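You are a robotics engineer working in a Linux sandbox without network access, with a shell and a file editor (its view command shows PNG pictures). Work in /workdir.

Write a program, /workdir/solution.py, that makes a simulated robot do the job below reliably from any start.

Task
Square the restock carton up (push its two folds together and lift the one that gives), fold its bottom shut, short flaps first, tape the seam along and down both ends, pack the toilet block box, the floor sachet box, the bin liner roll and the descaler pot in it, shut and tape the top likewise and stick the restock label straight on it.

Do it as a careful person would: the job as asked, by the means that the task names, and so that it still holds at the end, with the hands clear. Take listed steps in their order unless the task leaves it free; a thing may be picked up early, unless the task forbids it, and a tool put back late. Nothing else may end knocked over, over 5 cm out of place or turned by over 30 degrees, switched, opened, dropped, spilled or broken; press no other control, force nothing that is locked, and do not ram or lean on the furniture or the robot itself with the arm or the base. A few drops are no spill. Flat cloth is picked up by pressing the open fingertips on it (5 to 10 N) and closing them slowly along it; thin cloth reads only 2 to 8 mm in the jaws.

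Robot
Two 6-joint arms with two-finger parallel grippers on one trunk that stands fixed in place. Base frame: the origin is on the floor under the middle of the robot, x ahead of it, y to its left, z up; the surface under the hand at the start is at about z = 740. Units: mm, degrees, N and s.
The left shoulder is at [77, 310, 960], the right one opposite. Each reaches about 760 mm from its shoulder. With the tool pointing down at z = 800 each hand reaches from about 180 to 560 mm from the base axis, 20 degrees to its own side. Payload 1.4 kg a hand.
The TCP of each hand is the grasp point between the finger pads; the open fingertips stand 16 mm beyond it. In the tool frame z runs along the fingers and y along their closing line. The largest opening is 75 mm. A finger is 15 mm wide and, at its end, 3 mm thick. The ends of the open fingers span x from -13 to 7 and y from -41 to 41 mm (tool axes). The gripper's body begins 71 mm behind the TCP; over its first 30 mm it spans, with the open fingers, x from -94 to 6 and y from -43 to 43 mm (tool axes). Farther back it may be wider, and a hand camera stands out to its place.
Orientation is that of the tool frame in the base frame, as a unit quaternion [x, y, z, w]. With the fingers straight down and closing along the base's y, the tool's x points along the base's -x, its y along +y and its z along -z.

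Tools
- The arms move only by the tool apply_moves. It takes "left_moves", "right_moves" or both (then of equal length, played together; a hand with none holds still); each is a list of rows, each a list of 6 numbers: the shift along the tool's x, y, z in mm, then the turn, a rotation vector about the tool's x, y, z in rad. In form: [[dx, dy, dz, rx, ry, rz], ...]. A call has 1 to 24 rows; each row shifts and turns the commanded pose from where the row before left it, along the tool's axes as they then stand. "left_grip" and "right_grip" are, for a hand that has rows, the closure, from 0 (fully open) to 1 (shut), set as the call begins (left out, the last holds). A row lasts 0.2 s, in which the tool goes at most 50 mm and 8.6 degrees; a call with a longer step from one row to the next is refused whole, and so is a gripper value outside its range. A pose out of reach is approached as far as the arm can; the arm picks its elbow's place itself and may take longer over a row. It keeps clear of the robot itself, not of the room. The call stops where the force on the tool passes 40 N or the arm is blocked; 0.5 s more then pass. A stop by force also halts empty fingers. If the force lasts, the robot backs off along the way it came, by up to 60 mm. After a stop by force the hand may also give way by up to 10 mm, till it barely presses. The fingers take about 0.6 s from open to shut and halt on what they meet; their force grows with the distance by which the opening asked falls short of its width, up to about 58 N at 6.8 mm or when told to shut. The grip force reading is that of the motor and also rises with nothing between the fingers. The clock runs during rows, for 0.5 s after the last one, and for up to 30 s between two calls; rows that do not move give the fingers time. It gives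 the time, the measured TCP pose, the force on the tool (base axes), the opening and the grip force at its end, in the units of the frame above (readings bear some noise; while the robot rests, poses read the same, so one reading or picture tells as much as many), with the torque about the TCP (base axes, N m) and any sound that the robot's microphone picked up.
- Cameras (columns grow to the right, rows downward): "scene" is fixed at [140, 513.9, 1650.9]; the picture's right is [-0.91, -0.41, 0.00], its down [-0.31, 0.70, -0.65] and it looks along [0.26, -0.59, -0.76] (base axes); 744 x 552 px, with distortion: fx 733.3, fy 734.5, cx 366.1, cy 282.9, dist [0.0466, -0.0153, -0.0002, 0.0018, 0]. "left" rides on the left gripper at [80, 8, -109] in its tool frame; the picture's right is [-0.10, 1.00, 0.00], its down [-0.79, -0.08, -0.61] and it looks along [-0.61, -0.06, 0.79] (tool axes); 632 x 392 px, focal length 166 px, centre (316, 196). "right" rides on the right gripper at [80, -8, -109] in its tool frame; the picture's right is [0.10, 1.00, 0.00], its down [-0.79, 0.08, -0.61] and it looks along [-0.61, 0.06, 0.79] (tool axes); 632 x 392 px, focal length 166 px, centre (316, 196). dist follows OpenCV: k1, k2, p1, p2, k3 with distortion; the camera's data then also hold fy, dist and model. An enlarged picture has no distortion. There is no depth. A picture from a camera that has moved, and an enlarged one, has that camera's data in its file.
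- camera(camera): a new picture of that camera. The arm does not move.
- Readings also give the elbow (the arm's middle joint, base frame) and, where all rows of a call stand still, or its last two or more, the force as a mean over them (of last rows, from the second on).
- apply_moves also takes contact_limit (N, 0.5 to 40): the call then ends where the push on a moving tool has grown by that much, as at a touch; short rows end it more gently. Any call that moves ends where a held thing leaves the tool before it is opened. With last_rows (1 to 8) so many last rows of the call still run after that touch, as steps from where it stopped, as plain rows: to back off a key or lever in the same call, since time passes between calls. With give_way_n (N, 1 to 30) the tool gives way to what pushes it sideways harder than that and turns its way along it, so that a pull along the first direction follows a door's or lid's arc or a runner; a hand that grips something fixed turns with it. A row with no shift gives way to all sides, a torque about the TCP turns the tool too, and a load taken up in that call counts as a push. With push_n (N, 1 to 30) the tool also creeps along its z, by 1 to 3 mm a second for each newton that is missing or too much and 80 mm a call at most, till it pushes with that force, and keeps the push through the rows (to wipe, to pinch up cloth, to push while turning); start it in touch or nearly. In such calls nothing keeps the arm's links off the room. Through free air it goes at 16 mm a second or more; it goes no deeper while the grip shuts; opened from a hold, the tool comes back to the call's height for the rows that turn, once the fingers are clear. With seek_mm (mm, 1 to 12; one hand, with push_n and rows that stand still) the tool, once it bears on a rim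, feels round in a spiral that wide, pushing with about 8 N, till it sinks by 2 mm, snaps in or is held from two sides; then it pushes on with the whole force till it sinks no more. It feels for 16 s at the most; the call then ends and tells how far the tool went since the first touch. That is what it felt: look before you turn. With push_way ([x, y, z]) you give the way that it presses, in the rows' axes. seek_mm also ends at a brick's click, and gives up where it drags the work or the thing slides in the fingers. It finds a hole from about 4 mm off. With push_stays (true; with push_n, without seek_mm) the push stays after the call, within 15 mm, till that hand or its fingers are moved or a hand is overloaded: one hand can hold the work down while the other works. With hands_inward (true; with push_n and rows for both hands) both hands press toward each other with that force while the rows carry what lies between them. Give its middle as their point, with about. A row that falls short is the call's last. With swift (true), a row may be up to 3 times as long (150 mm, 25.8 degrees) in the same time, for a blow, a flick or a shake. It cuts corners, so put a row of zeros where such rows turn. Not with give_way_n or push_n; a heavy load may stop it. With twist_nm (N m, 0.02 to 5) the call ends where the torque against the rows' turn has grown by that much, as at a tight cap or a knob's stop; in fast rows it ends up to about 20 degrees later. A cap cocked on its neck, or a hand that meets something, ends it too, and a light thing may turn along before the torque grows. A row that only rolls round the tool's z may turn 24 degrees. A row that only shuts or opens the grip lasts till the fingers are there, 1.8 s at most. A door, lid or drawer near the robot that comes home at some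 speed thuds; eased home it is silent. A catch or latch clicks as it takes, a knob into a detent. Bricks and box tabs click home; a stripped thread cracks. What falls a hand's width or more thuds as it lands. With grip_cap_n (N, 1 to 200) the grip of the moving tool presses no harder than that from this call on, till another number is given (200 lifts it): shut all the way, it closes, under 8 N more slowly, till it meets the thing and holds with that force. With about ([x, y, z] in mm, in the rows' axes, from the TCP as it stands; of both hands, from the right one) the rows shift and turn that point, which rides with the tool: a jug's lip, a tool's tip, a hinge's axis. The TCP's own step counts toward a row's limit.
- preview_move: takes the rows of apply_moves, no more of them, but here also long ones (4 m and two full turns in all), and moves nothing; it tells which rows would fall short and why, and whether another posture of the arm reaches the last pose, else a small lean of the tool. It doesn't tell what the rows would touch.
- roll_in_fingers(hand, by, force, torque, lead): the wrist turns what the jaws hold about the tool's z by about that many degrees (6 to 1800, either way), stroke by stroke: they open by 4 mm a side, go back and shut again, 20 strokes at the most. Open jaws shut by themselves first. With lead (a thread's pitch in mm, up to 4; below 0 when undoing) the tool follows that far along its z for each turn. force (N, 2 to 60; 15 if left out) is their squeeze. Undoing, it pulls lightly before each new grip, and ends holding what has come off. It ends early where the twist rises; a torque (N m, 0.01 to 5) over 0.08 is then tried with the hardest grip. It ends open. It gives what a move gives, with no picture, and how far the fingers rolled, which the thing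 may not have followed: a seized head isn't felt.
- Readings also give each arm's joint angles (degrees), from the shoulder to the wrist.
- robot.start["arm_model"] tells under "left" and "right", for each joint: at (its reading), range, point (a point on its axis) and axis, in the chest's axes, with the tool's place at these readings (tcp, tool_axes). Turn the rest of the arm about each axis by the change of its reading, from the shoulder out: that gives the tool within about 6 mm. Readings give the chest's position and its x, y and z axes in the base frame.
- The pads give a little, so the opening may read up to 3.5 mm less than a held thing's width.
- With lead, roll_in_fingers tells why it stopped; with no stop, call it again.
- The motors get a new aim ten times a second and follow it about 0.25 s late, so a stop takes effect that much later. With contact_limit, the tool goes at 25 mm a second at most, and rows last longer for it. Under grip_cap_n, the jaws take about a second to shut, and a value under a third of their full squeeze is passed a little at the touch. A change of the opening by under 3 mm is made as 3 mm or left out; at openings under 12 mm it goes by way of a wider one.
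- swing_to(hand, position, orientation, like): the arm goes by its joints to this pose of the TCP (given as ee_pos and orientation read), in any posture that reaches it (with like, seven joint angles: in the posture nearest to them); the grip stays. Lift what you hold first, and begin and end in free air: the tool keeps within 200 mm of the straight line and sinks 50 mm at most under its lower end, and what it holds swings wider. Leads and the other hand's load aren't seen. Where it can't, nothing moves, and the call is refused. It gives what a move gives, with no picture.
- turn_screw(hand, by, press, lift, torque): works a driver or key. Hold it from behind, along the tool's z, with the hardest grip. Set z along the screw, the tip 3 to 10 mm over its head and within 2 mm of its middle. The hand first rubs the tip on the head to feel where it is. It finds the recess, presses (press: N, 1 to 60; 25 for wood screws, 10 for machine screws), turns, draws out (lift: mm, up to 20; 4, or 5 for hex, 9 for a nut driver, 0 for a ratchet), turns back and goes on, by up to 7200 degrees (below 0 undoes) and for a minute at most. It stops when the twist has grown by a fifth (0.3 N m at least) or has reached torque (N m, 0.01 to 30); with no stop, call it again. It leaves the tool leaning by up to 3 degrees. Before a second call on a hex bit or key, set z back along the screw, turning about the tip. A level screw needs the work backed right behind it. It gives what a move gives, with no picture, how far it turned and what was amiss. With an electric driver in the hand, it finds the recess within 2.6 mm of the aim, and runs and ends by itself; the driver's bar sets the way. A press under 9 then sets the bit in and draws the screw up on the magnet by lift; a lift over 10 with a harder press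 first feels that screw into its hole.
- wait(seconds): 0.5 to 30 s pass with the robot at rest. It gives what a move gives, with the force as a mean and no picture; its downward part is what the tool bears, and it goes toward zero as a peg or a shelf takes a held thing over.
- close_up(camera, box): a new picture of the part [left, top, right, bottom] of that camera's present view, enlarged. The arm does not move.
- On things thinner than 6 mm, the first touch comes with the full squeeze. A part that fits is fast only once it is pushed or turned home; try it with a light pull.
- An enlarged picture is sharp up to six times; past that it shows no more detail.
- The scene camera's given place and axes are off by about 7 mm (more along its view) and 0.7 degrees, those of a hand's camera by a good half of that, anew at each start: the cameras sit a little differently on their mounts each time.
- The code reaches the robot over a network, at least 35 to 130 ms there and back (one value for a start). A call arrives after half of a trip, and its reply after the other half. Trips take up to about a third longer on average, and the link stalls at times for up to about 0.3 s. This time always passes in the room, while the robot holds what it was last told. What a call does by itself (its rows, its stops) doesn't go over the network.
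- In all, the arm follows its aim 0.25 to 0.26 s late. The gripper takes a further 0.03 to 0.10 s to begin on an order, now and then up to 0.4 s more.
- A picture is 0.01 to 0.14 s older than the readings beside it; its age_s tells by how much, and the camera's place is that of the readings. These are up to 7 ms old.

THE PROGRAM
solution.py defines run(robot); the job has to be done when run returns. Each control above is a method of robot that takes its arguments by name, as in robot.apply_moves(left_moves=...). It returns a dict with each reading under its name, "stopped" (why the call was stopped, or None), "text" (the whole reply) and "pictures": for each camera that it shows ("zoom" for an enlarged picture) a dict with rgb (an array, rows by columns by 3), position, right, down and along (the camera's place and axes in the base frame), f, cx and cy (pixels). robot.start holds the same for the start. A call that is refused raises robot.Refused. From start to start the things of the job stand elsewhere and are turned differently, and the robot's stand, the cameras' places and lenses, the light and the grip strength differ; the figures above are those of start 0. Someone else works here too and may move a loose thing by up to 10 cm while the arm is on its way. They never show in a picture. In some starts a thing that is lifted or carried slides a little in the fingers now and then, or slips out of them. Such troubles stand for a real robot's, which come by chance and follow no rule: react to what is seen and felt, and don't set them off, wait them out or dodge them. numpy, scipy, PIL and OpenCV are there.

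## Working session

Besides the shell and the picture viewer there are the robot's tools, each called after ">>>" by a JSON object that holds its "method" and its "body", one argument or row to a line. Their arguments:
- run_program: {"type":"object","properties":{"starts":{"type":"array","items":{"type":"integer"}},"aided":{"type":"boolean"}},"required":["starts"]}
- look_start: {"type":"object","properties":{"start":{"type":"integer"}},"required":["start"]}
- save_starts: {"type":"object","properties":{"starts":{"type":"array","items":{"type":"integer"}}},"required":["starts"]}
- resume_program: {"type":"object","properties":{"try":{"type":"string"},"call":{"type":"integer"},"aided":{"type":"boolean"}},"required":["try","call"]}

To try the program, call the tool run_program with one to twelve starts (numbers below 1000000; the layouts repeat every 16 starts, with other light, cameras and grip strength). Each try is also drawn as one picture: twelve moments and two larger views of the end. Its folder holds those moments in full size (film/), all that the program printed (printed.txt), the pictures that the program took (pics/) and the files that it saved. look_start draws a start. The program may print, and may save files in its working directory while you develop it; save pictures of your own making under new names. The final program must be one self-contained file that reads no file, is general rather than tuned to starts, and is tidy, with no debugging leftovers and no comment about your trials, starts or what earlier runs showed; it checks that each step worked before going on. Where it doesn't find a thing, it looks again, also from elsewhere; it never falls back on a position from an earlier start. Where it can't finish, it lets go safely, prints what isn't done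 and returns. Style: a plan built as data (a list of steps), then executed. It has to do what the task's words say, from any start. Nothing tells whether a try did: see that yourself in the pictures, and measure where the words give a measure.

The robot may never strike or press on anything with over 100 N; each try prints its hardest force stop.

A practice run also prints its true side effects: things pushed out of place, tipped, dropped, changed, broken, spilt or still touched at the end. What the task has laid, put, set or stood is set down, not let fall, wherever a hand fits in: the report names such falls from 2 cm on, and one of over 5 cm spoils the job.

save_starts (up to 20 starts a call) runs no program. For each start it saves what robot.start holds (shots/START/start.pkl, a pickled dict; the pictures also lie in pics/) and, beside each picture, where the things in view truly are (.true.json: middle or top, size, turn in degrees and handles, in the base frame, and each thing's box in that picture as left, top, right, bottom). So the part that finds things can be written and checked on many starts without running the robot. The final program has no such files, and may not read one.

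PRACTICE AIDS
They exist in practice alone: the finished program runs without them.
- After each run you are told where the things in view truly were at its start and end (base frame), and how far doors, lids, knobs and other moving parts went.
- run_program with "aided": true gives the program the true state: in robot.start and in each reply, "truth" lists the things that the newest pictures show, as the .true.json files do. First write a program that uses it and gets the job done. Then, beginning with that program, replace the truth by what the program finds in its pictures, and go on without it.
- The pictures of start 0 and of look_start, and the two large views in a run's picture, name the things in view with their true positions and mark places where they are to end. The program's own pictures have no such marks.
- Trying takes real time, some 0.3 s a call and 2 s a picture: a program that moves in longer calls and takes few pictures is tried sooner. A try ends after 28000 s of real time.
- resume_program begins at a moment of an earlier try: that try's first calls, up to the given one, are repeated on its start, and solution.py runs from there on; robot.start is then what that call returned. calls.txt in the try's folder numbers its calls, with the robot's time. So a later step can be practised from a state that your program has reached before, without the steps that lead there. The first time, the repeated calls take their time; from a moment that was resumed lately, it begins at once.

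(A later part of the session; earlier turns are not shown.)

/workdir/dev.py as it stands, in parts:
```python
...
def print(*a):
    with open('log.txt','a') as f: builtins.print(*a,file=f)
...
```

```bash
cd /workdir && cat carton.py devjob.py
```

```text
from sight import *
from typing import Callable, NamedTuple
# ---------------------------------------------------------------- the carton
LONG, WIDE, FLAP, BOARD, TOP = 240.0, 170.0, 85.0, 4.0, 53.0
INSIDE = -44.0
UPRIGHT, ON_FLAPS = TABLE + TOP, TABLE + 136      # heights of its middle
STATION = np.array([445, -130])     # where both arms work best on it
FOLDING, TAPING, TURNING, PACKING = 75, 112, 80, 77      # its seam's turns from the line to the right shoulder
LABEL_PLACE = pose([0, 14, TOP + 3], spin(UP, 180))
STRAIGHT, SHUT, SPREAD = (0, 0, 0, 0), (90, 90, 90, 90), -14
TABLE_TOP = np.array([325.0, 600.0])
RIM = (46.5, 46.5, 51.0, 51.0)      # creases of the flaps, from the middle of the walls


class Form(NamedTuple):
    """How the opened carton is folded. Flap angles (0 straight, 90 shut) go in the order +x, -x, +y, -y."""
    upper: tuple = STRAIGHT
    lower: tuple = STRAIGHT
    corner: float = 90
    taped: bool = False


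NARROWEST, WIDEST = Form((2, 2, 0, -7), SHUT), Form((-4, -4, -23, -25), SHUT)      # while it is packed


def carton(T, form):
    """The opened carton as blocks. T lies in its middle, x along the seam, z toward the upper flaps."""
    blocks = []
    for k, out in enumerate(level(np.array([form.corner - 90, form.corner + 90, 90, -90]))):
        middle = (-1) ** k * (level(0) * LONG if k < 2 else level(form.corner) * WIDE) / 2
        length = WIDE if k < 2 else LONG
        blocks.append(block(T @ pose(middle, axes(UP, out)), (BOARD, length + BOARD, 2 * RIM[k])))
        for way, angle in ((UP, form.upper[k]), (-UP, form.lower[k])):
            along = cos(angle) * way - sin(angle) * out
            frame = pose(middle + way * RIM[k], axes(along, cos(angle) * out + sin(angle) * way))
            blocks.append(block(T @ frame, (BOARD, length - 6, FLAP), UP * FLAP / 2))
    return blocks


def flap_frame(k, angle):
    """Frame on the crease of an upper flap, in the carton's axes: z up the flap, x out of its outer face."""
    out = level([0, 180, 90, -90][k])
    return pose(out * (LONG, WIDE)[k // 2] / 2 + UP * RIM[k], axes(UP, out)) @ pose(NONE, spin([0, -1, 0], angle))


def carton_model(T, form):
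    """The look of the opened carton, lying or standing on the table as T says."""
    blocks, lines, paint = carton(np.eye(4), form), [], []
    bends = np.transpose([STRAIGHT, form.upper, form.lower]).ravel()
    for k, (centre, R, (x, y, z)) in enumerate(blocks):
        inner, outer = (centre + rectangle(-y, y, -z, z, side * x)[:, [2, 0, 1]] @ R.T for side in (-1, 1))
        lines += [outer if bends[k] > 20 else outer[1:], inner[1:]] if k % 3 else [outer[1:3], outer[3:], inner[1:3]]
        paint += [('card', filled(face)[::2]) for face in ((outer, inner) if k % 3 == 1 else (outer,))]
    x, y = grid(*[np.arange(-210, 211, 35)] * 2)
    ground = place(np.linalg.inv(T), np.c_[T[0, 3] + x, T[1, 3] + y, 0 * x + TABLE])
    paint.append(('table', ground[clearance(ground[:, None], 0, blocks) < 110][::2]))
    if form.taped:
        paint = [(colour, points[(np.abs(points[:, 1]) > 30) | (points[:, 2] < -20)]) for colour, points in paint]
        lines, paint = lines + [TAPE], paint + [('orange', filled(TAPE))]
    return Model(lines, paint, blocks)


def variants(form, doubt):
    """The ways in which a carton may truly stand, as walls and spread flaps spring back unevenly."""
    corners = [90] if form.corner == 90 else [88, 82, 76] + [68, 60] * (form.corner < 70 or doubt > 100)
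    uppers = {tuple(np.where(np.equal(form.upper, SPREAD), (0, 0, *pair), form.upper)) for pair in ((-2, -21), (-14, -14), (-23, -25), (-24, -7))}
    return [form._replace(upper=upper, corner=corner) for upper in uppers for corner in corners]


TAPE = rectangle(-122, 122, -24, 24, TOP + 0.5)
FLOOR = block(pose([500, 0, TABLE - 500]), (3000, 3000, 1000))
GUN = np.array([(0, 0, c, 12) for c in (-17, 0, 17)] + [(-12, 22, c, 7) for c in (-20, 20)]
               + [(a, b, c, 14) for a, b in ((-25, 8), (-50, 14)) for c in (-15, 15)]
               + [(-105 + 25 * cos(t), 59 + 25 * sin(t), 0, 33) for t in range(0, 360, 60)]
               + [(a, 33.5, 0, 18) for a in (-175, -200, -225, -255, -280)], float)
HANDLE = np.array([-235, 33.5, 0])
GUN_MIDDLE = np.array([-130, 45, 0])
GUN_RING = np.array([-105, 59, 26]) + 37 * level(np.arange(95, 266, 4))      # the part of it that the holding hand sees


def gun_grip(along, lean, flip):
    """The tool on the handle, in the gun's frame (x to the roller, y to the roll's side); flip 1 has the camera ahead."""
    return pose([along, HANDLE[1], 0], axes([sin(lean), 0, -cos(lean)], [flip, 0, 0]))


TAPING_GRIP = gun_grip(-195, 12, 1)


def slipped(slips):
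    """The taping grip after the gun has slid ahead and aside (mm) and pivoted (degrees) between the pads."""
    pivot = TAPING_GRIP[:3, 3]
    return np.linalg.inv(pose(pivot + slips * [1, 1, 0], spin([0, 1, 0], slips[..., 2]), pivot)) @ TAPING_GRIP


def gun_pose(box, x, z, gam, cant=0):
    x, z, gam = np.asarray(x, float), np.asarray(z) + TOP, np.asarray(gam, float)
    R = spin(UP, cant) @ spin([0, 1, 0], gam) @ np.array([[1, 0, 0], [0, 0, 1.], [0, -1, 0]])
    return box @ pose(np.stack([x, 0 * gam, z], -1), R)


class Good(NamedTuple):
    size: tuple
    colour: str
    slot: tuple         # its place in the carton
    turns: tuple        # the ways in which it may lie there


GOODS = {'toilet block box': Good((100, 52, 40), 'blue', (53, -47), (0, 180)),
         'floor sachet box': Good((85, 48, 36), 'green', (-57, -47), (-10, 0, 10, 170, 180, 190)),
         'bin liner roll': Good((120, 44, 36), 'yellow', (43, 21), (0, 180)),
         'descaler pot': Good((52, 52, 41), 'red', (-62, 22), tuple(range(0, 360, 20)))}


class Load(NamedTuple):
    balls: np.ndarray   # spheres that fill it
    width: float        # between the jaws
    squeeze: float
    weight: float
    middle: np.ndarray


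def balls(length, width, height):
    x, y = grid(np.linspace(-1, 1, 4) * (length - height) / 2, np.array([-1, 1]) * (width - height) / 2)
    return np.c_[x, y, 0 * x, 0 * x + height / 2]


LOADS = {'tape gun': Load(GUN, 22, 200, 4.2, GUN_MIDDLE),
         **{name: Load(balls(*good.size), good.size[1], 25, 1.0, NONE) for name, good in GOODS.items()}}


def packet(good):
    """A printed box with a coloured stripe along one side of its top."""
    (x, y, z), colour = np.array(good.size) / 2, good.colour
    sides = np.array([[(a, b, z), (a, b, -z)] for a in (-x, x) for b in (-y, y)])
    return Model([rectangle(-x, x, -y, y, z), rectangle(-x, x, y - 15, y, z), rectangle(-x, x, -y, y, -z), *sides],
                 [(colour, filled(rectangle(-x, x, y - 15, y, z))), ('white', filled(rectangle(-x, x, -y, y - 15, z)))],
                 [block(np.eye(4), good.size)])


def slanted(outline):
    return outline @ spin([1, 0, 0], 54).T


FOLD_A, FOLD_B, FOLD_C = 120.0, -120.0, -290.0      # along the flat carton: left fold, hinge under it, right fold
LABEL, FEEDER = rectangle(-45.5, 45.5, -57, 57, 0), rectangle(-59, 59, -33, 85, -1)
LEAFLET = slanted(rectangle(-210, 210, -164, 164, 0))
MODELS = {
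    'toilet block box': packet(GOODS['toilet block box']),
    'floor sachet box': packet(GOODS['floor sachet box']),
    'bin liner roll': Model([rectangle(-59, 59, -22, 22, 0), *[np.array([(x, -14, 13), (x, 0, 18), (x, 14, 13)]) for x in (-30, 30)]],
                            [('yellow', filled(rectangle(-30, 30, -18, 18, 10))),
                             *[('dark', filled(rectangle(x, x + 28, -18, 18, 10))[::2]) for x in (-60, 32)]]),
    'descaler pot': Model([circle(0, 0, 26, 20.5)], [('red', filled(circle(0, 0, 26, 20.5))), ('red', filled(circle(0, 0, 26, 17)))]),
    'label': Model([LABEL, FEEDER[1:]], [('white', filled(LABEL)), ('dark', dotted(FEEDER[1:] * 0.92, 16)[0])]),
    'tape gun': Model([circle(-105, 59, 54, 24), circle(-105, 59, 37, 26), rectangle(-295, -175, 22.5, 44.5, 16), circle(0, 0, 12, 27)],
                      [('red', filled(circle(-105, 59, 37, 26))), ('orange', circle(-105, 59, 46, 24)),
                       ('red', filled(rectangle(-295, -175, 22.5, 44.5, 16))), ('dark', circle(0, 0, 6, 27)[::3])]),
    'flat carton': Model([rectangle(FOLD_C, -53, -136, 136, 10), rectangle(-47, FOLD_A, -131.5, 131.5, 8)],
                         [('card', filled(rectangle(FOLD_C, FOLD_A, -134, 134, 8))),
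                          ('table', dotted(rectangle(FOLD_C - 18, FOLD_A + 18, -152, 152, 0), 70)[0])]),
    'stuck label': Model([LABEL], [('white', filled(LABEL))]),
    'table': Model([rectangle(-325, 325, -600, 600, 0)], [('table', dotted(rectangle(-300, 300, -570, 570, 0), 90)[0])]),
    'leaflet': Model([LEAFLET], [('white', dotted(LEAFLET * 0.95, 50)[0]), ('table', dotted(LEAFLET[:2] - [0, 25, 0], 50)[0])])}

SOLIDS = {  # size, centre and slant of the blocks that fill each thing
    **{name: [(good.size, NONE, 0)] for name, good in GOODS.items()},
    'label': [((120, 118, 75), (0, 26, -38.5), 0), ((91, 26, 1), (0, -45, -1), 0)],
    'tape gun': [((104, 66, 50), (-105, 59, -4), 0), ((66, 104, 50), (-105, 59, -4), 0),
                 ((125, 24, 44), (-235, 33.5, -7), 0), ((64, 40, 54), (-20, 8, -2), 0)],
    'flat carton': [((410, 270, 9), (-85, 0, 2), 0)],
    'leaflet': [((424, 332, 60), (0, 0, -31), 54)],
    'table': [((100, 3000, 2000), (385, 0, 0), 0)]}
SEARCH = {  # where a thing is sought at first: middle, heading, and how far off each may be
    'table': ((580, -260, TABLE), -15, (160, 200), 40),
    'leaflet': ((680, -300, TABLE + 132.6), -100, (240, 280), 50),
    'label': ((660, 50, LABEL_HEIGHT), -100, (180, 260), 80),
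    'tape gun': ((500, -600, TABLE + 29), 0, (330, 220), 70),
    'flat carton': ((440, -150, TABLE + 2), 85, (180, 220), 70),
    **{name: ((460, 130, TABLE + good.size[2] / 2), 0, (280, 300), 180) for name, good in GOODS.items()}}
import sys,pickle,builtins,traceback,os,resource,time
from job import *
START=time.time()
np.set_printoptions(precision=1,suppress=True,linewidth=200)
def log(*a):
    with open('log.txt','a') as f: builtins.print(*[round(float(v),2) if isinstance(v,(float,np.floating)) else v for v in a],file=f)
import job as _j,scene as _s
_j.print=_s.print=lambda *a:log('PRINT',*a)
OFF0={'left':np.array([-.65,.2,.6,1.85,-2.05,-4.75]),'right':np.array([.1,.05,-.45,-4.85,.35,-1.6])}
BASE0={'left':np.array([10.3,-1,3.2]),'right':np.array([-20.5,1.9,1.])}
PIV={'left top':(120,0,46.5),'right top':(-120,0,46.5),'back top':(0,85,51),'front top':(0,-85,51),'left bottom':(120,0,-46.5),'right bottom':(-120,0,-46.5),'back bottom':(0,85,-51),'front bottom':(0,-85,-51)}
def kabsch(A,B):
    A,B=np.array(A,float),np.array(B,float); R=Rotation.align_vectors(B-B.mean(0),A-A.mean(0))[0].as_matrix(); return pose(B.mean(0),R,A.mean(0))
class Dev(Job):
    n=0; t=0; truth={}; last=None; shown=()
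    def __getstate__(s): return {k:v for k,v in s.__dict__.items() if k not in('robot','last')}
    def note(s,*a): log('  ',*a)
    def trouble(s,e):
        log('!!!!! TROUBLE',repr(e)[:300],[f.lineno for f in traceback.extract_tb(e.__traceback__)])
        s.troubles=getattr(s,'troubles',0)+1
        s.watch('trouble',800,None if 'carton' in s.at else [450,-130,780])
        if s.troubles>getattr(s,'most',6): raise SystemError('enough')
    def take(s,r):
        super().take(r); s.last=r; s.t=r.get('time_s',s.t)
        if r.get('pictures') and not getattr(s,'pictured',0): s.truth={}
        s.pictured=bool(r.get('pictures'))
        s.truth={**s.truth,**{t['name']:t for t in r.get('truth',[])}}
        if hasattr(s,'started'): s.n+=1
        extra=[l for l in r.get('text','').split('\n') if l and not l.startswith(('time_s','chest','left_','right_','left joints','right joints','stops so far','Camera','camera','The picture','zoom')) and 'rip' not in l]
        if extra and not r.get('pictures'): log('  >>',s.n,s.t,str(extra)[:300])
        return r
    def move(s,*a,**k):
        if s.t>getattr(s,'until',2100): raise SystemError('time is up')
        try: super().move(*a,**k)
        finally:
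            with open('all.txt','a') as f: builtins.print(s.n,s.t,*[f'| {a.name[0]} {place(a.now,a.point).round()} e{(place(a.now,a.point)-place(a.aim,a.point)).round()} P{np.round(a.push)} F{a.force.round()} w{a.width:.0f} q{a.q.round()}' for a in s.arms],file=f)
    def mark(s,tag=''):
        os.makedirs('st',exist_ok=True); pickle.dump(s,open(f'st/{s.n}.pkl','wb'))
        if tag: log('== mark',s.n,tag)
    def zoom_at(s,c,X,size):
        from vis import proj
        if c=='scene': p=s.scene; Wd,Hd=744,552
        else:
            a=getattr(s,c); k=a.side; T=a.now; R=T[:3,:3]; Wd,Hd=632,392
            p=dict(position=T[:3,3]+R@[80,8*k,-109],right=R@[-.098*k,.995,0],down=R@[-.79,-.078*k,-.608],along=R@[-.605,-.06*k,.794],f=166,cx=316,cy=196)
        u,v=proj(p,np.array(X,float)); z=(np.array(X)-p['position'])@p['along']
        if not np.isfinite(u): u,v,z=316,196,1
        w=min(p['f']*size/z,Wd); hh=w*Hd/Wd
        u=np.clip(u,w/2,Wd-w/2); v=np.clip(v,hh/2,Hd-hh/2)
        return s.take(s.robot.close_up(camera=c,box=[int(b) for b in (u-w/2,v-hh/2,u+w/2,v+hh/2)]))
    def true_box(s):
        A,B=[],[]
        for k,p in PIV.items():
            t=s.truth.get(f'restock carton {k} flap')
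            if t: A.append(p); B.append(t['pivot'])
        return kabsch(A,B) if len(A)>=3 else None
    def true_pose(s,n):
        if n=='carton':
            T=s.true_box()
            if T is None: return None
            return T
        if n=='flat carton':
            t=s.truth.get('restock carton'); return t and pose(np.array(t['centre']),spin(UP,t['yaw']+180.))
        t=next((t for k,t in s.truth.items() if k.endswith({'label':'restock label'}.get(n,n))),None)
        if not t: return None
        return pose(np.array(t['handles'][0]),spin(UP,t['yaw']),HANDLE) if 'gun' in n else pose(np.array(t['centre']),spin(UP,t['yaw']))
    def sighted(s,name,views,T,shares):
        Q=s.true_pose(name); s.ns=getattr(s,'ns',0)+1
        log('  see',s.ns,name,len(views),T[:3,3].round(),round(heading(T[:3,0])),(shares*100).round(),*(() if Q is None else ('ERR',(T-Q)[:3,3].round(),round(wrap(heading(T[:3,0])-heading(Q[:3,0]),180),1))))
        if len(views)<8: os.makedirs('see',exist_ok=True); pickle.dump(dict(name=name,views=views,guess=s.at[name],T=T,Q=Q,form=s.form,maybe=s.maybe,truth=s.truth,at=s.at),open(f'see/{s.ns}.pkl','wb'))
    def roller(s,row): Tape(s).L(str(tuple(round(float(v),1) for v in row)))
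    def upright(s):
        T=s.true_box()
        if T is not None:
            x=T[:3,0]*np.sign(T[:3,0]@s.box[:3,0]); s.box=pose(T[:3,3],axes(UP,x))
    def watch(s,tag,size=650,at=None,cam='scene'):
        s.shown=next((v for f in traceback.extract_stack() for k,v in (('pack',tuple(GOODS)),('_label',('restock label',))) if f.name.endswith(k)),())
        r=s.zoom_at(cam,s.box[:3,3]+[0,0,40] if at is None else at,size)
        os.makedirs('w',exist_ok=True); cv2.imwrite(f'w/{s.n:04d} {tag}.png',r['pictures']['zoom']['rgb'][...,::-1])
        log(f'{tag} #{s.n} t{s.t:.0f}',*[f'| {a.name[0]} {a.tip.round()} err {(a.tip-place(a.aim,TIP)).round()} F{a.force.round()} w{a.width:.0f}' for a in s.arms])
        T=s.true_box(); ang={n[15:].replace(' flap','').replace(' wall','W').replace(' bottom','B').replace(' top','T').replace('ront','').replace('ack','').replace('eft','').replace('ight',''):round(t['now']) for n,t in s.truth.items() if n.startswith('restock carton') and 'now' in t}
        log('     ',*(() if T is None else (T[:3,3].round(),'hd',round(heading(T[:3,0])),'z',(T[:3,2]*100).round())),' '.join(f'{k}{v}' for k,v in sorted(ang.items())),*[(k[:5],t['centre'],t['yaw'],t['tilt']) for k,t in s.truth.items() if any(k.endswith(n) for n in s.shown)])
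        s.mark()
def load(robot,run,call):
    s=pickle.load(open(f'/workdir/runs/{run}/st/{call}.pkl','rb')); s.robot=robot; s.n=call
    Rig.take(s,robot.start); return s
def fresh(robot,cache=True):
    s=Dev(robot); s.started=True; s.cache=cache
    s.scene={k:np.array(v) if isinstance(v,list) else v for k,v in robot.start['pictures']['scene'].items() if k!='rgb'}
    return s
def stock(s):
    f='/workdir/sv/c%s.pkl'%os.getcwd().split('start')[-1]
    if s.cache and os.path.exists(f):
        cal,s.at=pickle.load(open(f,'rb'))
        for a,c in zip(s.arms,cal): a.offset,a.base,a.lens,a.tint,a.eye,a.focal=c; s.rest(a)
    else:
        t=time.process_time(); Job.take_stock(s); log('stock',s.t,'cpu',time.process_time()-t)
        pickle.dump(([(a.offset,a.base,a.lens,a.tint,a.eye,a.focal) for a in s.arms],s.at),open(f,'wb'))
PLAN[0]=PLAN[0]._replace(action=stock)
def guard(f):
    def run(robot):
        try: f(robot)
        except Exception: log(traceback.format_exc()[-700:])
    return run
def true_gun(j):
    t=j.truth.get('red tape gun')
    return t and (t['centre'],t['yaw'],t['tilt'],t['handles'],t['size'])
class Tape:
    def __init__(s,j): s.j=j; s.u=j.box[:3,0]
    def L(s,tag):
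        j=s.j; R=j.right; G=np.linalg.inv(j.box)@R.now@np.linalg.inv(j.held[2]); A=np.linalg.inv(j.box)@R.aim@np.linalg.inv(j.held[2])
        log(tag,f'#{j.n} roller',G[:3,3]-[0,0,53],'err',G[:3,3]-A[:3,3],'gam',round(np.degrees(np.arctan2(-G[2,0],G[0,0]))),'tilt',(G[:3,2][[0,2]]*57.3),'F',R.force@j.box[:3,:3],'w',R.width,'L',place(np.linalg.inv(j.box),j.left.tip).round(),'rip',j.heard.count('rip'),'SNAP'*j.heard.count('snap')); j.mark()
```

```bash
cd /workdir && cat scene.py
```

```text
from carton import *
from contextlib import contextmanager, suppress


class Scene(Sight):
    """The robot with what it knows of the things on the table."""

    def __init__(self, robot):
        super().__init__(robot)
        self.at, self.packed, self.homes, self.lost = {}, {}, {}, set()
        self.station = self.held = self.label = self.flat = None
        self.form, self.maybe, self.attempt, self.slips = Form(), [], 0, 0     # maybe: other poses and forms that the carton may be in

    @property
    def box(self):
        return self.at['carton']

    @box.setter
    def box(self, T):
        self.at['carton'] = T

    @property
    def gun_home(self):
        return self.homes.get('tape gun', self.at.get('tape gun'))

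    def reform(self, **changes):
        self.form = self.form._replace(**changes)

    def room(self, *but):
        """The table and all things on it but the opened carton and those named, as obstacles."""
        return [FLOOR] + [block(T @ pose(NONE, spin([1, 0, 0], slant)), size, centre) for name, T in self.at.items()
                          if name not in but for size, centre, slant in SOLIDS.get(name, ())]

    @contextmanager
    def without(self, *names):
        """Plan as if these things were not on the table."""
        aside = {name: self.at.pop(name) for name in names if name in self.at}
        try:
            yield
        finally:
            self.at.update(aside)

    def shape(self, T=None, **changes):
        """The opened carton as obstacles, as it is or elsewhere and otherwise."""
        return carton(self.box if T is None else T, self.form._replace(**changes)) if 'carton' in self.at else []

    def expect(self, *uppers):
        """Bear in mind that the carton's upper flaps may stand in any of these ways."""
        self.maybe = [(self.box, self.form._replace(upper=upper)) for upper in uppers]

    def locate(self, name, views, reach, swing):
        """Fit a thing to the views, near where it is thought to be; False if they do not bear it out.
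        The best fit of a narrow search has to be the better, as the thing may be elsewhere."""
        others = self.room(name)[1:]
        if name == 'carton':
            fits = [(*carton_model(T, variant).fit(views, T, reach, swing, others), form._replace(corner=variant.corner))
                    for T, form in [(self.box, self.form), *self.maybe] for variant in variants(form, reach)]
        else:
            fits = [(*MODELS[name].fit(views, self.at[name], reach, swing * (name != 'descaler pot'), others + self.shape()), self.form)]
        T, (colours, edges), _, form = max(fits, key=lambda fit: fit[2] - max(82 - fit[3].corner, 0) / 300)
        self.sighted(name, views, T, np.r_[colours, edges])
        sure = 0.45 if name in GOODS else 0.3 if name != 'carton' else 0.21 if T[2, 2] > 0.5 else 0.26
        good = colours > (0.55 if name in GOODS else 0.35) and edges > (sure if np.max(reach) < 100 else 0.15 + sure / 8)
        if good:
            self.at[name], self.form, self.maybe = T, form, self.maybe * (name != 'carton')
        return good

    def outline(self, name):
        return place(self.at[name], (carton_model(self.box, self.form) if name == 'carton' else MODELS[name]).edges[::3])

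    def peer(self, points, far, margin, screens, rays, arms=None):
        """Bring a camera to see some points along a line that is not among the rays, and add that line to them."""
        plans = {arm: self.lookout(arm, points, far, self.room() + self.shape(), screens, rays) for arm in arms or self.arms}
        arm = max(plans, key=lambda arm: plans[arm][2])
        if plans[arm][2] > -5:
            rays.append(plans[arm][1])
            self.reach(arm, plans[arm][0])
        return self.glance(points, margin)

    def look(self, name, reach=30, swing=12, arms=None):
        """Bring a camera to a thing and find it; if need be from other sides and farther afield. Returns the views."""
        rays, views = [], []
        for wider in ((120, 30), (130, 45), (170, 90), (0, 0)):
            points = self.outline(name)
            far = 150 + 0.55 * np.ptp(points, axis=0).max() + 0.5 * reach
            views = views[-2:] + self.peer(points, far, reach, [] if name == 'carton' else self.shape(), rays, arms)
            if views and self.locate(name, views, reach, swing):
                return views
            reach, swing = np.maximum((reach, swing), wider)
        raise Failed(f'the {name} is not to be found')

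    def confirm(self, name, arms=None):
        """Glance at a thing from where the hands are; if that leaves a doubt, go and look, and come back.
        Returns the small motion by which the thing is off its former place."""
        before, points, aims = self.at[name], self.outline(name), {arm: arm.aim for arm in self.arms}
        views, form = self.glance(points, arms=arms), self.form
        if views and self.locate(name, views, 14, 6):
            if name == 'carton':        # seen from so near, it shows too few edges to place it anew
                self.box, self.form = before, form
        else:
            self.look(name, *((35, 12) if name == 'carton' else (110, 30, arms)))
            if np.linalg.norm(place(self.at[name] @ np.linalg.inv(before), points) - points, axis=1).mean() > 18:
                raise Failed(f'the {name} was not where it had been')
            for arm, aim in aims.items():
                if not np.allclose(arm.aim, aim):
                    self.reach(arm, aim)
        return self.at[name] @ np.linalg.inv(before)

    @staticmethod
    def shows(views, points, colour):
        """The share of this colour among the points, as far as the views have them in sight."""
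        hits = known = 0
        for view in views:
            where = view.pixels(points)[None]
            sighted = cv2.remap(view.open, where, None, cv2.INTER_NEAREST) > 0
            hits += (sighted & (cv2.remap(view.colours, where, None, cv2.INTER_NEAREST) == list(COLOURS).index(colour))).sum()
            known += sighted.sum()
        return hits / max(known, len(points) / 4)

    def take_stock(self):
        """Calibrate the arms and find all things."""
        self.at = {}
        views = self.survey()
        for name, (middle, turn, reach, swing) in SEARCH.items():
            self.at[name] = pose(np.array(middle), spin(UP, turn))
            if not self.locate(name, views[::2] if name in GOODS else views, reach, swing):
                self.look(name, max(reach), swing)

    def best(self, arm, tracks, obstacles, hand, what, liking=0):
        """The track with the most room, of candidates (N, K, 4, 4) with a list of obstacles for each moment."""
        scores = arm.rate(tracks, [[*TRUNK, *self.room(), *more] for more in obstacles], hand)
        k = np.argmax(np.where(scores > 0, scores + liking, scores - 9))
        self.note(what, arm.name, 'score', scores[k], 'room', arm.joints(tracks[k])[1].min().round(), 'z', tracks[k, 0, :3, 2].round(1))
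        if scores[k] <= 0:
            raise Failed(f'the {arm.name} hand cannot reach to {what}')
        return tracks[k]

    def stroke(self, arm, points, obstacles, hand, what, liking=0):
        track, score = arm.stroke(points, [[*TRUNK, *self.room(), *more] for more in obstacles], hand, liking)
        self.note(what, arm.name, 'score', score, 'z', track[0, :3, 2].round(1), track[-1, :3, 2].round(1))
        if score <= 0:
            raise Failed(f'the {arm.name} hand cannot reach to {what}')
        return track

    def reach(self, arm, goal, width=None):
        """Go to a pose; first draw clear if the jaws have no room to open."""
        obstacles = self.room() + self.shape()
        if width and width > arm.width + 5 and arm.gap(arm.q, arm.hand(width), obstacles) < 12:
            self.withdraw(arm, 18, width)
        self.travel(arm, goal, obstacles, width)

    def gather(self, goals, widths):
        """Bring both hands to their poses, the left one first."""
        if clearance(*self.right.spheres(self.right.q, self.right.hand()), [self.left.body(goals[0])]) < 60:
            self.park(self.right)
        for arm, goal, width in zip(self.arms, goals, widths):
            self.reach(arm, goal, width)

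    def withdraw(self, arm, want=35, width=None):
        """Draw a hand back and up from what it is close to."""
        ways = unit([way for way in np.transpose(grid([-1, 0, 1], [-1, 0, 1], [0, 1, 3])) if way.any()])
        turns = np.r_[[np.eye(3)], spin(np.r_[np.eye(3), -np.eye(3)], np.full(6, 4))]
        obstacles, track = [*TRUNK, *self.room(), *self.shape(), self.other(arm).body()], [arm.aim]
        for _ in range(14):
            poses = pose(track[-1][:3, 3] + 18 * ways[:, None], turns @ track[-1][:3, :3]).reshape(-1, 4, 4)
            q, room = arm.joints(poses)
            gaps = arm.gap(q, np.r_[arm.hand(), arm.hand(width)], obstacles)
            merit = gaps + 3 * (room - 8).clip(None, 0) + np.repeat(7 * ways @ (UP - track[-1][:3, 2]), len(turns))
            track.append(poses[np.argmax(merit + np.tile(np.eye(len(turns))[0], len(ways)) * 2)])
            if gaps[merit.argmax()] > want:
                break
        self.go(arm, track[1:], push=NONE, mm=18)

    def park(self, arm):
        if arm.side * arm.tip[1] < 380 or arm.tip[2] < 950:
            self.reach(arm, pose([300, 450 * arm.side, 1000], leaning(20 * arm.side, 15, 0)))

    def clear(self):
        """Park both hands; the one first that is not held in by the other."""
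        try:
            self.park(self.left)
        except Failed:
            self.park(self.right)
            self.park(self.left)
        self.park(self.right)

    def settle(self, arm, point):
        """Make up for the joints' friction, till the tool's working point is at this place."""
        for _ in range(2):
            miss = point - arm.working
            if np.abs(miss).max() > 0.8:
                self.go(arm, shifted(arm.aim, miss.clip(-6, 6)))

    def pinch(self, arm):
        self.go(arm, arm.aim, width=0)
        if not 1 < arm.width < 7:
            raise Failed('the flap is not in the jaws')

    def astray(self, goal, slack=48):
        return np.linalg.norm(step(goal, self.box) * [1, 1, 0, 0, 0, 200]) > slack

    def restore(self, turn):
        """If the open carton has strayed from its station, draw it back by one of its long flaps."""
        goal = self.facing(self.station, self.box[2, 3], turn)
        if not self.astray(goal, 65):
            return
        boxes = np.array([between(self.box, goal, t) for t in (0, 0, 1 / 3, 2 / 3, 1, 1)])
        k, along, skew, flip = grid([2, 3], [-80, -40, 0, 40, 80], np.arange(-60, 61, 15), [1, -1])
        flaps = np.array([flap_frame(k, angle) for k, angle in enumerate(self.form.upper)])
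        tracks = boxes @ (flaps[k] @ pose(np.c_[0 * k, along, 0 * k + 60], spin([1, 0, 0], skew) @ axes(-UP, np.outer(flip, [0, 1, 0]))))[:, None]
        tracks[:, [0, -1]] = tracks[:, [0, -1]] @ pose(-60 * UP)
        room = [[*TRUNK, *self.room(), *self.shape(T)[:7], *self.shape(T)[8:10]] for T in boxes]
        scores = {arm: arm.rate(tracks, room, arm.hand(60)).clip(None, 1) for arm in self.arms}
        liking = -np.abs(along) / 300 - np.abs(skew) / 300
        arm = max(self.arms, key=lambda arm: (scores[arm] + liking).max())
        track = self.best(arm, tracks, room, arm.hand(60), 'draw the carton back', liking)
        self.park(self.other(arm))
        self.reach(arm, track[0], 60)
        self.go(arm, track[1], mm=11)
        self.pinch(arm)
        self.maybe = [(goal, self.form)]
        self.go(arm, track[2:5], mm=9, deg=3)
        self.box, self.maybe = goal, []
        self.watch('drawn')
        self.go(arm, arm.aim, width=50)
        self.go(arm, track[5], mm=14)
        self.look('carton', 40, 15)

    def inside(self, points):
        """How far points lie inside the table's edges."""
        return (TABLE_TOP - np.abs(place(np.linalg.inv(self.at['table']), points)[..., :2])).min(-1)

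    def facing(self, spot, height, turn):
        """The upright carton at a spot, its seam turned this far from the line to the right shoulder."""
        return pose([*spot[:2], height], spin(UP, heading(spot[:2] - np.array([60, -300])) + turn))


class Carrying(Scene):
    """Picking things up and setting them down."""

    @staticmethod
    def grips(name):
        """Poses of the tool, in a thing's frame, in which the jaws take it by its sides, and how handy they are."""
        if name == 'tape gun':
            lean, flip = grid(np.arange(15, 51, 7), [1, -1])
            return np.array([gun_grip(-200, *pair) for pair in zip(lean, flip)]), -lean / 300
        length, width, height = GOODS[name].size
        offsets, turns = (np.linspace(-1, 1, 5), [0, 180]) if length > width else ([0], np.arange(0, 360, 20))
        cants = [-20, 0, 20] if name == 'bin liner roll' else [0]
        along, lean, cant, turn = grid(np.multiply(offsets, 0.35 * (length - width)), np.arange(-48, 49, 8), cants, turns)
        points = np.c_[along, 0 * along, height / 2 - 12 + np.abs(cant) / 10]
        R = spin(UP, turn) @ spin([1, 0, 0], cant) @ leaning(0, lean, 0)
        return pose(points, R), -np.abs(along) / 80 - np.abs(lean) / 300 - np.abs(cant) / 100

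    def on_table(self, arm, name, spots, grips, more=()):
        """Scores of coming down on a thing at these spots in these grips."""
        down = (spots[:, None] @ grips).reshape(-1, 4, 4)
        return arm.rate(np.stack([shifted(down, 60 * UP), down], 1), [[*TRUNK, *self.room(name), *(more or self.shape())]] * 2,
                        arm.hand(LOADS[name].width + 22)).reshape(len(spots), -1)

    def free_spots(self, name, xs, ys, turns, keep_out):
        """Poses in which a thing could lie on the table, clear of all else."""
        x, y, turn = grid(xs, ys, turns)
        spots = pose(np.c_[x, y, 0 * x + self.at[name][2, 3]], spin(UP, turn))[np.hypot(x - 60, np.abs(y) - 300) < 660]
        balls = LOADS[name].balls
        body = place(spots, balls[:, :3])
        clear = clearance(body, balls[:, 3], self.room(name)[1:] + self.shape()) > 28
        return spots[clear & (clearance(body, balls[:, 3], keep_out) > 5) & ((self.inside(body) - balls[:, 3]).min(1) > 10)]

    def transfer(self, name, spots, worth, arms):
        """The best way to bring a thing to one of these spots: its score, the arm, the grip and the spot."""
        grips, liking = self.grips(name)
        order = np.argsort(-worth)[:80]
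        ways = [(-1, None, None, None)]
        for arm in arms if len(spots) else ():
            picks = self.on_table(arm, name, self.at[name][None], grips)[0]
            ks = np.argsort(-picks.clip(None, 1) - liking)[:24]
            both = np.minimum(self.on_table(arm, name, spots[order], grips[ks]), picks[ks]).clip(None, 1)
            least = np.minimum(both, worth[order, None])
            i, k = np.unravel_index(np.argmax(least + (both + worth[order, None]) / 4 + liking[ks]), both.shape)
            ways.append((least[i, k], arm, grips[ks[k]], spots[order[i]]))
< truncated 6 characters >  return max(ways, key=lambda way: way[0])

    def hold(self, name, arm, grip, origin):
        """Take note of what a hand holds, and how."""
        load, inside = LOADS[name], np.linalg.inv(grip)
        arm.held, arm.weight = np.c_[place(inside, load.balls[:, :3]), load.balls[:, 3]], (load.weight, place(inside, load.middle))
        self.held = name, arm, grip, origin

    def grasp(self, name, arm, grip):
        load = LOADS[name]
        self.reach(arm, shifted(self.at[name] @ grip, 65 * UP), min(load.width + 34, 75))
        self.confirm(name, [arm])
        down = self.at[name] @ grip
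        self.homes.setdefault(name, self.at[name])
        self.go(arm, [shifted(down, 45 * UP), down], width=min(load.width + 24, 75), mm=12)
        if arm.tip[2] > place(down, TIP)[2] + 14:
            raise Failed(f'the jaws do not get down round the {name}')
        self.go(arm, down, width=0, grip_cap_n=load.squeeze)
        self.watch('gripped', 400, self.at[name][:3, 3])
        if abs(arm.width - load.width + 2) > 6:
            self.go(arm, down, width=min(load.width + 24, 75), grip_cap_n=200)
            raise Failed(f'the {name} is not in the jaws')
        self.hold(name, arm, grip, self.at.pop(name))

    def fetch(self, name, arm, grip):
        self.grasp(name, arm, grip)
        self.go(arm, shifted(arm.aim, 60 * UP), mm=15)

    def lower(self, way, opening=24, dodges=()):
        """Lower the held thing along tool poses, let it go and draw back the same way.
        If it lands too high, try again with the last poses shifted by each dodge; with
        no dodges, ease the grip, so that a thing which has tilted in the jaws can right itself."""
        name, arm, grip, _ = self.held
        self.go(arm, way[:-1], mm=23)
        for dodge in (*dodges, None):
            self.go(arm, way[-1], mm=9)
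            self.watch('lowered', 400, way[-1][:3, 3])
            if not dodges and arm.now[2, 3] > way[-1][2, 3] + 12:
                self.go(arm, [way[-1]] * 6, width=0, grip_cap_n=7)
                self.watch('eased', 400, way[-1][:3, 3])
            if arm.now[2, 3] < way[-1][2, 3] + (16 if dodges else 26):
                break
            if dodge is None:
                self.go(arm, way[-1], width=0, grip_cap_n=LOADS[name].squeeze)
                self.go(arm, way[-2::-1], mm=23)
                raise Failed(f'something is in the way of the {name}')
            self.go(arm, way[:-5:-1], mm=15)
            way = np.r_[way[:-4], shifted(way[-4:], dodge)]
            self.go(arm, way[-4:-1], mm=12)
        arm.held, arm.weight, arm.point = NOTHING, (0.0, NONE), TIP
        self.go(arm, way[-1])
        self.go(arm, way[-1], width=min(LOADS[name].width + opening, 75), grip_cap_n=200)
        self.at[name], self.held = way[-1] @ np.linalg.inv(grip), None
        self.go(arm, way[-2::-1], mm=23)

    def set_down(self, spot=None):
        """Set the held thing on the table, if no spot is given where it was taken from."""
        name, arm, grip, origin = self.held
        way = shifted((origin if spot is None else spot) @ grip, np.outer([65, 25, 0], UP))
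        self.reach(arm, way[0])
        self.lower(way, 38 if name == 'tape gun' else 24)

    def carry(self, name, score, arm, grip, spot):
        self.note('carry', name, 'score', score, *(() if arm is None else (arm.name, spot[:2, 3].round(), round(heading(spot[:3, 0])))))
        if score <= 0:
            raise Failed(f'there is no place to put the {name}')
        self.park(self.other(arm))
        self.fetch(name, arm, grip)
        self.set_down(spot)

    def in_carton(self, arm, name, grips, box):
        """For each grip, the best tool pose in which a good comes to rest at its place in the carton, and its score."""
        (_, width, height), _, (x, y), turns = GOODS[name]
        turn, cant, inward = grid(turns, [12, 18, 24, 30] if y < 0 else [-4, 0, 4, 8], [0, 7])
        foot = np.c_[x - np.sign(x) * inward, y + 0 * cant, INSIDE + np.abs(sin(cant)) * width / 2]
        spots = box @ pose(foot, spin([1, 0, 0], cant * np.sign(y)) @ spin(UP, turn), -UP * height / 2)
        down = spots[:, None] @ grips
        obstacles = [*TRUNK, *self.room(name, 'flat carton'), *carton(box, NARROWEST)]
        scores = arm.rate(down.reshape(-1, 1, 4, 4), [obstacles], arm.hand(width + 6)).reshape(len(spots), -1)
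        best = (scores.clip(None, 1.3) - cant[:, None] / 100 - inward[:, None] / 25).argmax(0), np.arange(len(grips))
        return down[best], scores[best]

    def way_in(self, arm, name, grip, down):
        """Tool poses that lead a good down between the flaps, as far from them as can be, and their score."""
        load = LOADS[name]
        hand = np.r_[arm.hand(load.width + 6), np.c_[place(np.linalg.inv(grip), load.balls[:, :3]), load.balls[:, 3] - 4]]
        blocks, wide = carton(self.box, NARROWEST), carton(self.box, WIDEST)
        obstacles = [[*TRUNK, *self.room(name)[1:], *blocks[::3], *blocks[1::3], *wide[7::3]]]
        nudges = np.transpose(grid([-9, 0, 9], [-6, 0, 6], [21], [-0.09, 0, 0.09], [-0.09, 0, 0.09], [0]))
        R, effort = self.box[:3, :3], np.count_nonzero(nudges, axis=1) / 60
        shifts, turns = nudges[:, :3] @ R.T, R @ motion(nudges)[:, :3, :3] @ R.T
        ways = [(0, [down], 9)]
        for k in range(11):
            picks = np.flatnonzero(~nudges[:, 0].astype(bool) | (k > 1))
            poses = np.concatenate([pose(way[0][:3, 3] + shifts[picks], turns[picks] @ way[0][:3, :3]) for _, way, _ in ways])
            scores = arm.rate(poses[:, None], obstacles, hand).reshape(len(ways), -1)
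            costs = [[way[0]] for way in ways] + 4 * np.exp(-2 * scores.clip(None, 1.6)) + effort[picks]
            order = np.argsort(costs, axis=None)
            order = order[np.sort(np.unique(poses[order].reshape(-1, 16).round(1), axis=0, return_index=True)[1])[:12]]
            ways = [(costs.flat[i], [poses[i], *ways[i // len(picks)][1]], min(ways[i // len(picks)][2], scores.flat[i])) for i in order]
        return np.array(ways[0][1]), ways[0][2]

    def staging(self, name, box, keep_out, interim=-1.0):
        """The best way to bring a good to a free spot from where one hand can put it in the carton.
        A spot from where it can merely be taken again is worth `interim`."""
        grips, (length, width, _) = self.grips(name)[0], GOODS[name].size
        spots = self.free_spots(name, np.arange(-55, 640, 45), np.arange(-815, 420, 45), np.arange(0, 180 if length > width else 1, 20), keep_out)
        worth, standing = np.full(len(spots), -1.0), carton(box, WIDEST)
        for arm in self.arms if len(spots) else ():
            scores = self.in_carton(arm, name, grips, box)[1].clip(interim)
            ks = np.argsort(-scores - RANDOM.uniform(0, 0.01, len(scores)))[:18]
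            worth = np.maximum(worth, np.minimum(self.on_table(arm, name, spots, grips[ks], standing), scores[ks]).max(1))
        return self.transfer(name, spots, worth - np.linalg.norm(spots[:, :3, 3] - self.at[name][:3, 3], axis=1) / 9000, self.arms)

    def intrusion(self, name, keep_out):
        balls = LOADS[name].balls
        return -clearance(place(self.at[name], balls[:, :3]), balls[:, 3], keep_out)

    def make_way(self, name):
        """Move the other good that is most in the way of taking this one or of handing it over. False if none can be."""
        others = [other for other in GOODS if other in self.at and other != name]
        with self.without(*others):
            spot = self.staging(name, self.box, [])[3]
        keep_out = [(np.array([T[:3, 3] for T in (spot, self.at[name]) if T is not None]), np.array([105.0]))]
        for other in sorted(others, key=lambda other: -self.intrusion(other, keep_out)):
            way = self.staging(other, self.box, keep_out, 0.45) if self.intrusion(other, keep_out) > 0 else (0,)
            if way[0] > 0.1:
                self.carry(other, *way)
                return True
        return False

    def packing(self, name):
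        """The best way to bring a good straight into the carton: its score, the arm, the grip and the track."""
        grips, liking = self.grips(name)
        options, ways = [], [(0, None, None, None)]
        for arm in self.arms:
            downs, scores = self.in_carton(arm, name, grips, self.box)
            picks = self.on_table(arm, name, self.at[name][None], grips)[0]
            scores = np.where(picks > 0.1, np.minimum(scores, picks + 0.2), -1)
            options += [(scores[k] + liking[k], scores[k], arm, grips[k], downs[k]) for k in np.argsort(-scores - liking)[:4]]
        for _, score, arm, grip, down in sorted(options, key=lambda option: -option[0])[:4]:
            if score > 0:
                track, free = self.way_in(arm, name, grip, down)
                ways.append((min(score, free + 0.3) + free / 10, arm, grip, track))
        return max(ways, key=lambda way: way[0])

    def pack(self, name):
        """Put a good in the carton. If no hand can do that well, first bring it to a spot where the other
        hand takes over, or clear its neighbours away."""
        if self.within(name):
            return self.tick_off(name)
        self.restore(PACKING)
        for tries_left in range(5, -1, -1):
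            score, arm, grip, track = self.packing(name)
            if score > 0.45 or not tries_left:
                break
            detour = self.staging(name, self.box, [])
            if detour[0] > max(score + 0.1, 0.3) or not self.make_way(name):
                if detour[0] < score + 0.05:
                    break
                self.carry(name, *detour)
        self.note('pack', name, 'score', score, arm and arm.name)
        if score <= 0:
            raise Failed(f'no hand can bring the {name} into the carton')
        self.park(self.other(arm))
        self.fetch(name, arm, grip)
        self.reach(arm, track[0])
        along, across = self.box[:3, :2].T * np.sign(GOODS[name].slot)[:, None]
        far = GOODS[name].slot[1] < 0
        self.lower(self.confirm('carton', [arm]) @ track, 20 if far else 7, [6 * along - 8 * across] if far else [11 * across, 8 * along + 8 * across])
        self.watch('packed')
        self.tick_off(name)

    def within(self, name):
        return (np.abs(place(np.linalg.inv(self.box), self.at[name][:3, 3])[:2]) < (LONG / 2, WIDE / 2)).all()

    def tick_off(self, name):
        """See that a good lies in the carton. If it does not show there, seek it on the table."""
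        x, y = grid(np.arange(-48, 49, 6), np.arange(-30, 31, 6))
        points = place(self.box, np.c_[GOODS[name].slot + np.c_[x, y], 0 * x + INSIDE + 38])
        rays = []
        for _ in range(3):
            views = self.peer(points, 310, 120, self.shape(), rays)
            share = self.shows(views, points, GOODS[name].colour)
            self.note('in carton', name, share)
            if share > 0.02:
                break
        else:
            self.at[name] = pose([*self.at[name][:2, 3], TABLE + GOODS[name].size[2] / 2])
            with suppress(Failed):
                self.look(name, 220, 180)
            if not self.within(name):
                raise Failed(f'the {name} has not come into the carton')
        self.packed[name] = self.at.pop(name)
        if not (views and self.locate('carton', views, 20, 8)):
            self.look('carton')

    def gun_readying(self):
        """The best way to lay the tape gun so that the right hand can take it in the grip that it needs for taping."""
        name, right = 'tape gun', self.right
        spots = self.free_spots(name, np.arange(300, 720, 30), np.arange(-720, -300, 30), np.arange(-20, 90, 10), self.keep_out(45))
        worth = self.on_table(right, name, spots, TAPING_GRIP[None])[:, 0].clip(None, 1) if len(spots) else np.zeros(0)
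        worth -= np.linalg.norm(place(spots, GUN_MIDDLE) - place(self.gun_home, GUN_MIDDLE), axis=1) / 600
        return self.transfer(name, spots, worth, [right])

    def ready_gun(self):
        if self.on_table(self.right, 'tape gun', self.at['tape gun'][None], TAPING_GRIP[None]).max() < 0.6:
            self.carry('tape gun', *self.gun_readying())

    def return_gun(self):
        name = 'tape gun'
        if np.linalg.norm(place(self.at[name], GUN[:, :3]) - place(self.gun_home, GUN[:, :3]), axis=1).max() > 25:
            self.carry(name, *self.transfer(name, self.gun_home[None], np.ones(1), [self.right]))

    def keep_out(self, more=0):
        """The room that the carton needs about its station."""
        return [(np.array([[*self.station, TABLE + 20]]), np.array([195.0 + more]))]

    def let_go(self):
        """Stop pushing, let go of the carton, put back what is held, and draw both hands clear."""
        self.take(self.robot.wait(seconds=1.5))
        if self.held and self.held[1].width < LOADS[self.held[0]].width - 12:
            name, arm, grip, origin = self.held
            T = arm.now @ np.linalg.inv(grip)
            self.at[name], self.held = pose([*T[:2, 3], origin[2, 3]], spin(UP, heading(T[:3, 0]))), None
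            arm.held, arm.weight = NOTHING, (0.0, NONE)
            self.lost.add(name)
        for arm in self.arms:
            keeps = self.held and arm is self.held[1] or self.label and arm is self.label[0]
            self.go(arm, arm.now, push=NONE, mm=12, **{} if keeps else dict(width=min(arm.width + 20, 75), grip_cap_n=200))
            arm.point = TIP
        if self.form.upper[2] > 60 and not self.form.taped:
            self.reform(upper=tuple(np.minimum(self.form.upper, (88, 88, 60, 50))))
        for arm in self.arms:
            self.withdraw(arm)
            self.realign(arm)
        if self.held:
            self.park(self.other(self.held[1]))
            self.set_down()
        self.clear()

    def find_carton(self):
        """Look for the carton; until its flaps hold it square, it may have fallen flat again."""
        try:
            for name in {'carton', 'flat carton'} & set(self.at):
                self.look(name, 50, 20)
        except Failed:
            if 'carton' not in self.at or self.form.corner == 90:
                raise
            box, self.at['flat carton'] = self.at.pop('carton'), self.flat
            try:
                self.look('flat carton', 200, 60)
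            except Failed:
                self.box, self.flat = box, self.at.pop('flat carton')
                raise
            self.form = Form()

    def recover(self):
        """After a failure: let go, and look where things are now."""
        for _ in range(3):
            try:
                self.let_go()
                for name in sorted(self.lost):
                    self.look(name, 130, 180)
                    self.lost.remove(name)
                self.find_carton()
                return
            except (Failed, self.robot.Refused) as trouble:
                print(f'While letting go: {trouble}.')
                self.trouble(trouble)
```

```bash
cd /workdir && cat ed.py gall.sh tr.sh last.sh && cat g6.py | head -60 && python3 - <<'E'
import re,glob,numpy as np
errs=[]
for f in glob.glob('runs/074*/all.txt'):
    for l in open(f):
        for m in re.finditer(r'\| (\w) \[([^\]]*)\] e\[([^\]]*)\] P\[([^\]]*)\]',l):
            e=np.array(m[3].split(),float);P=np.array(m[4].split(),float);p=np.array(m[2].split(),float)
            if not P.any(): errs.append((np.linalg.norm(e),f[9:17],l.split()[0],m[1]))
a=np.array([e[0] for e in errs]); print(len(a),np.percentile(a,[50,90,95,98,99,99.5]))
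print([(round(e[0]),)+e[1:] for e in errs if e[0]>20][:80])
E
```

```text
def edit(f,*pairs):
    s=open(f).read()
    for a,b in pairs:
        assert s.count(a)==1,(s.count(a),a)
        s=s.replace(a,b)
    open(f,'w').write(s)
#!/bin/bash
export OMP_NUM_THREADS=1; (python3 g6.py ${1:-99} 0 1 2 3 4 5 6 7 > v/g1.txt 2>&1 & python3 g6.py ${1:-99} 8 9 10 11 12 13 14 15 > v/g2.txt 2>&1; wait); cat v/g1.txt v/g2.txt | sed -E 's/carr:/c/g; s/pack:/p/g; s/\[(9|24)\] hold:l0.[2-9][0-9]? //g; s/\[12\] shov:b0.[4-9][0-9]? turn:l1.[0-9]+ turn:r1.[0-9]+ //'; date
#!/bin/bash
# tr.sh RUN : troubles of each start
for d in /workdir/runs/$1_start*; do echo "== ${d##*/} $(grep '#####' $d/log.txt | tail -1 | cut -c7-)"; awk '/^#####/{k=$2} /TROUBLE/{print "  ["k"]",substr($0,15)} /^(Traceback|[A-Za-z]*Error)/{print "  ",$0} /rips|seam|stuck |The job|Not done/{printf "    {%s}\n",$0}' $d/log.txt | sed 's/Failed(//; s/\[ */[/g; s/  */ /g' | cut -c1-${W:-170}; done
#!/bin/bash
# last.sh START [fromline] : log of the newest run of that start
d=$(ls -d /workdir/runs/*_start$1 | tail -1); echo $d; tail -n +${2:-1} $d/log.txt | grep -v "^  see [1-9] " | sed 's/\[ */[/g; s/\. /  /g; s/\.\]/]/g; s/  */ /g' | cut -c1-${W:-230}; tail -5 $d/printed.txt
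from ghost import *
import time
LOUD=('make','square','lay the tape','pack','turn the','peel','lay the label','press','lay the carton','put')
def short(L,only=None):
    g=Ghost(L); o=[]; t0=time.time()
    for k,(name,f,args,_) in enumerate(PLAN):
        if not k: continue
        g.scores=[]; e=''
        try: f(g,*args)
        except Failed as x: e=' FAILED '+str(x)+str([f.lineno for f in traceback.extract_tb(x.__traceback__)])
        loud=name.startswith(LOUD)
        s=[x for x in g.scores if x[0]!='LOW' and (loud or x[2]<.4)]; lo=[x[2] for x in g.scores if x[0]=='LOW']
        if s or e or lo: o.append(f'[{k}] '+' '.join(f'{x[0][:4]}:{x[1]}{x[2]}' for x in s)+(f' LOW{min(lo)}' if lo else '')+e)
        if e or k==only: break
    print(L,g.station,*o,f'{time.time()-t0:.0f}s',flush=True)
if __name__=='__main__':
    for L in map(int,sys.argv[2:]): short(L,int(sys.argv[1]))
5762 [ 3.          5.47722558  7.          9.2736185  11.39202221 15.83595619]
[(28, 'start49/', '385', 'r'), (23, 'start63/', '255', 'r'), (22, 'start63/', '257', 'r'), (40, 'start63/', '281', 'l'), (23, 'start57/', '594', 'r'), (49, 'start59/', '272', 'l'), (49, 'start59/', '273', 'l'), (49, 'start59/', '275', 'l'), (77, 'start59/', '276', 'l'), (30, 'start59/', '309', 'l'), (30, 'start59/', '310', 'l'), (31, 'start59/', '312', 'l'), (29, 'start59/', '312', 'r'), (57, 'start59/', '313', 'l'), (56, 'start59/', '313', 'r'), (22, 'start53/', '457', 'r'), (26, 'start52/', '171', 'l'), (34, 'start52/', '371', 'r'), (43, 'start52/', '568', 'r')]
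```

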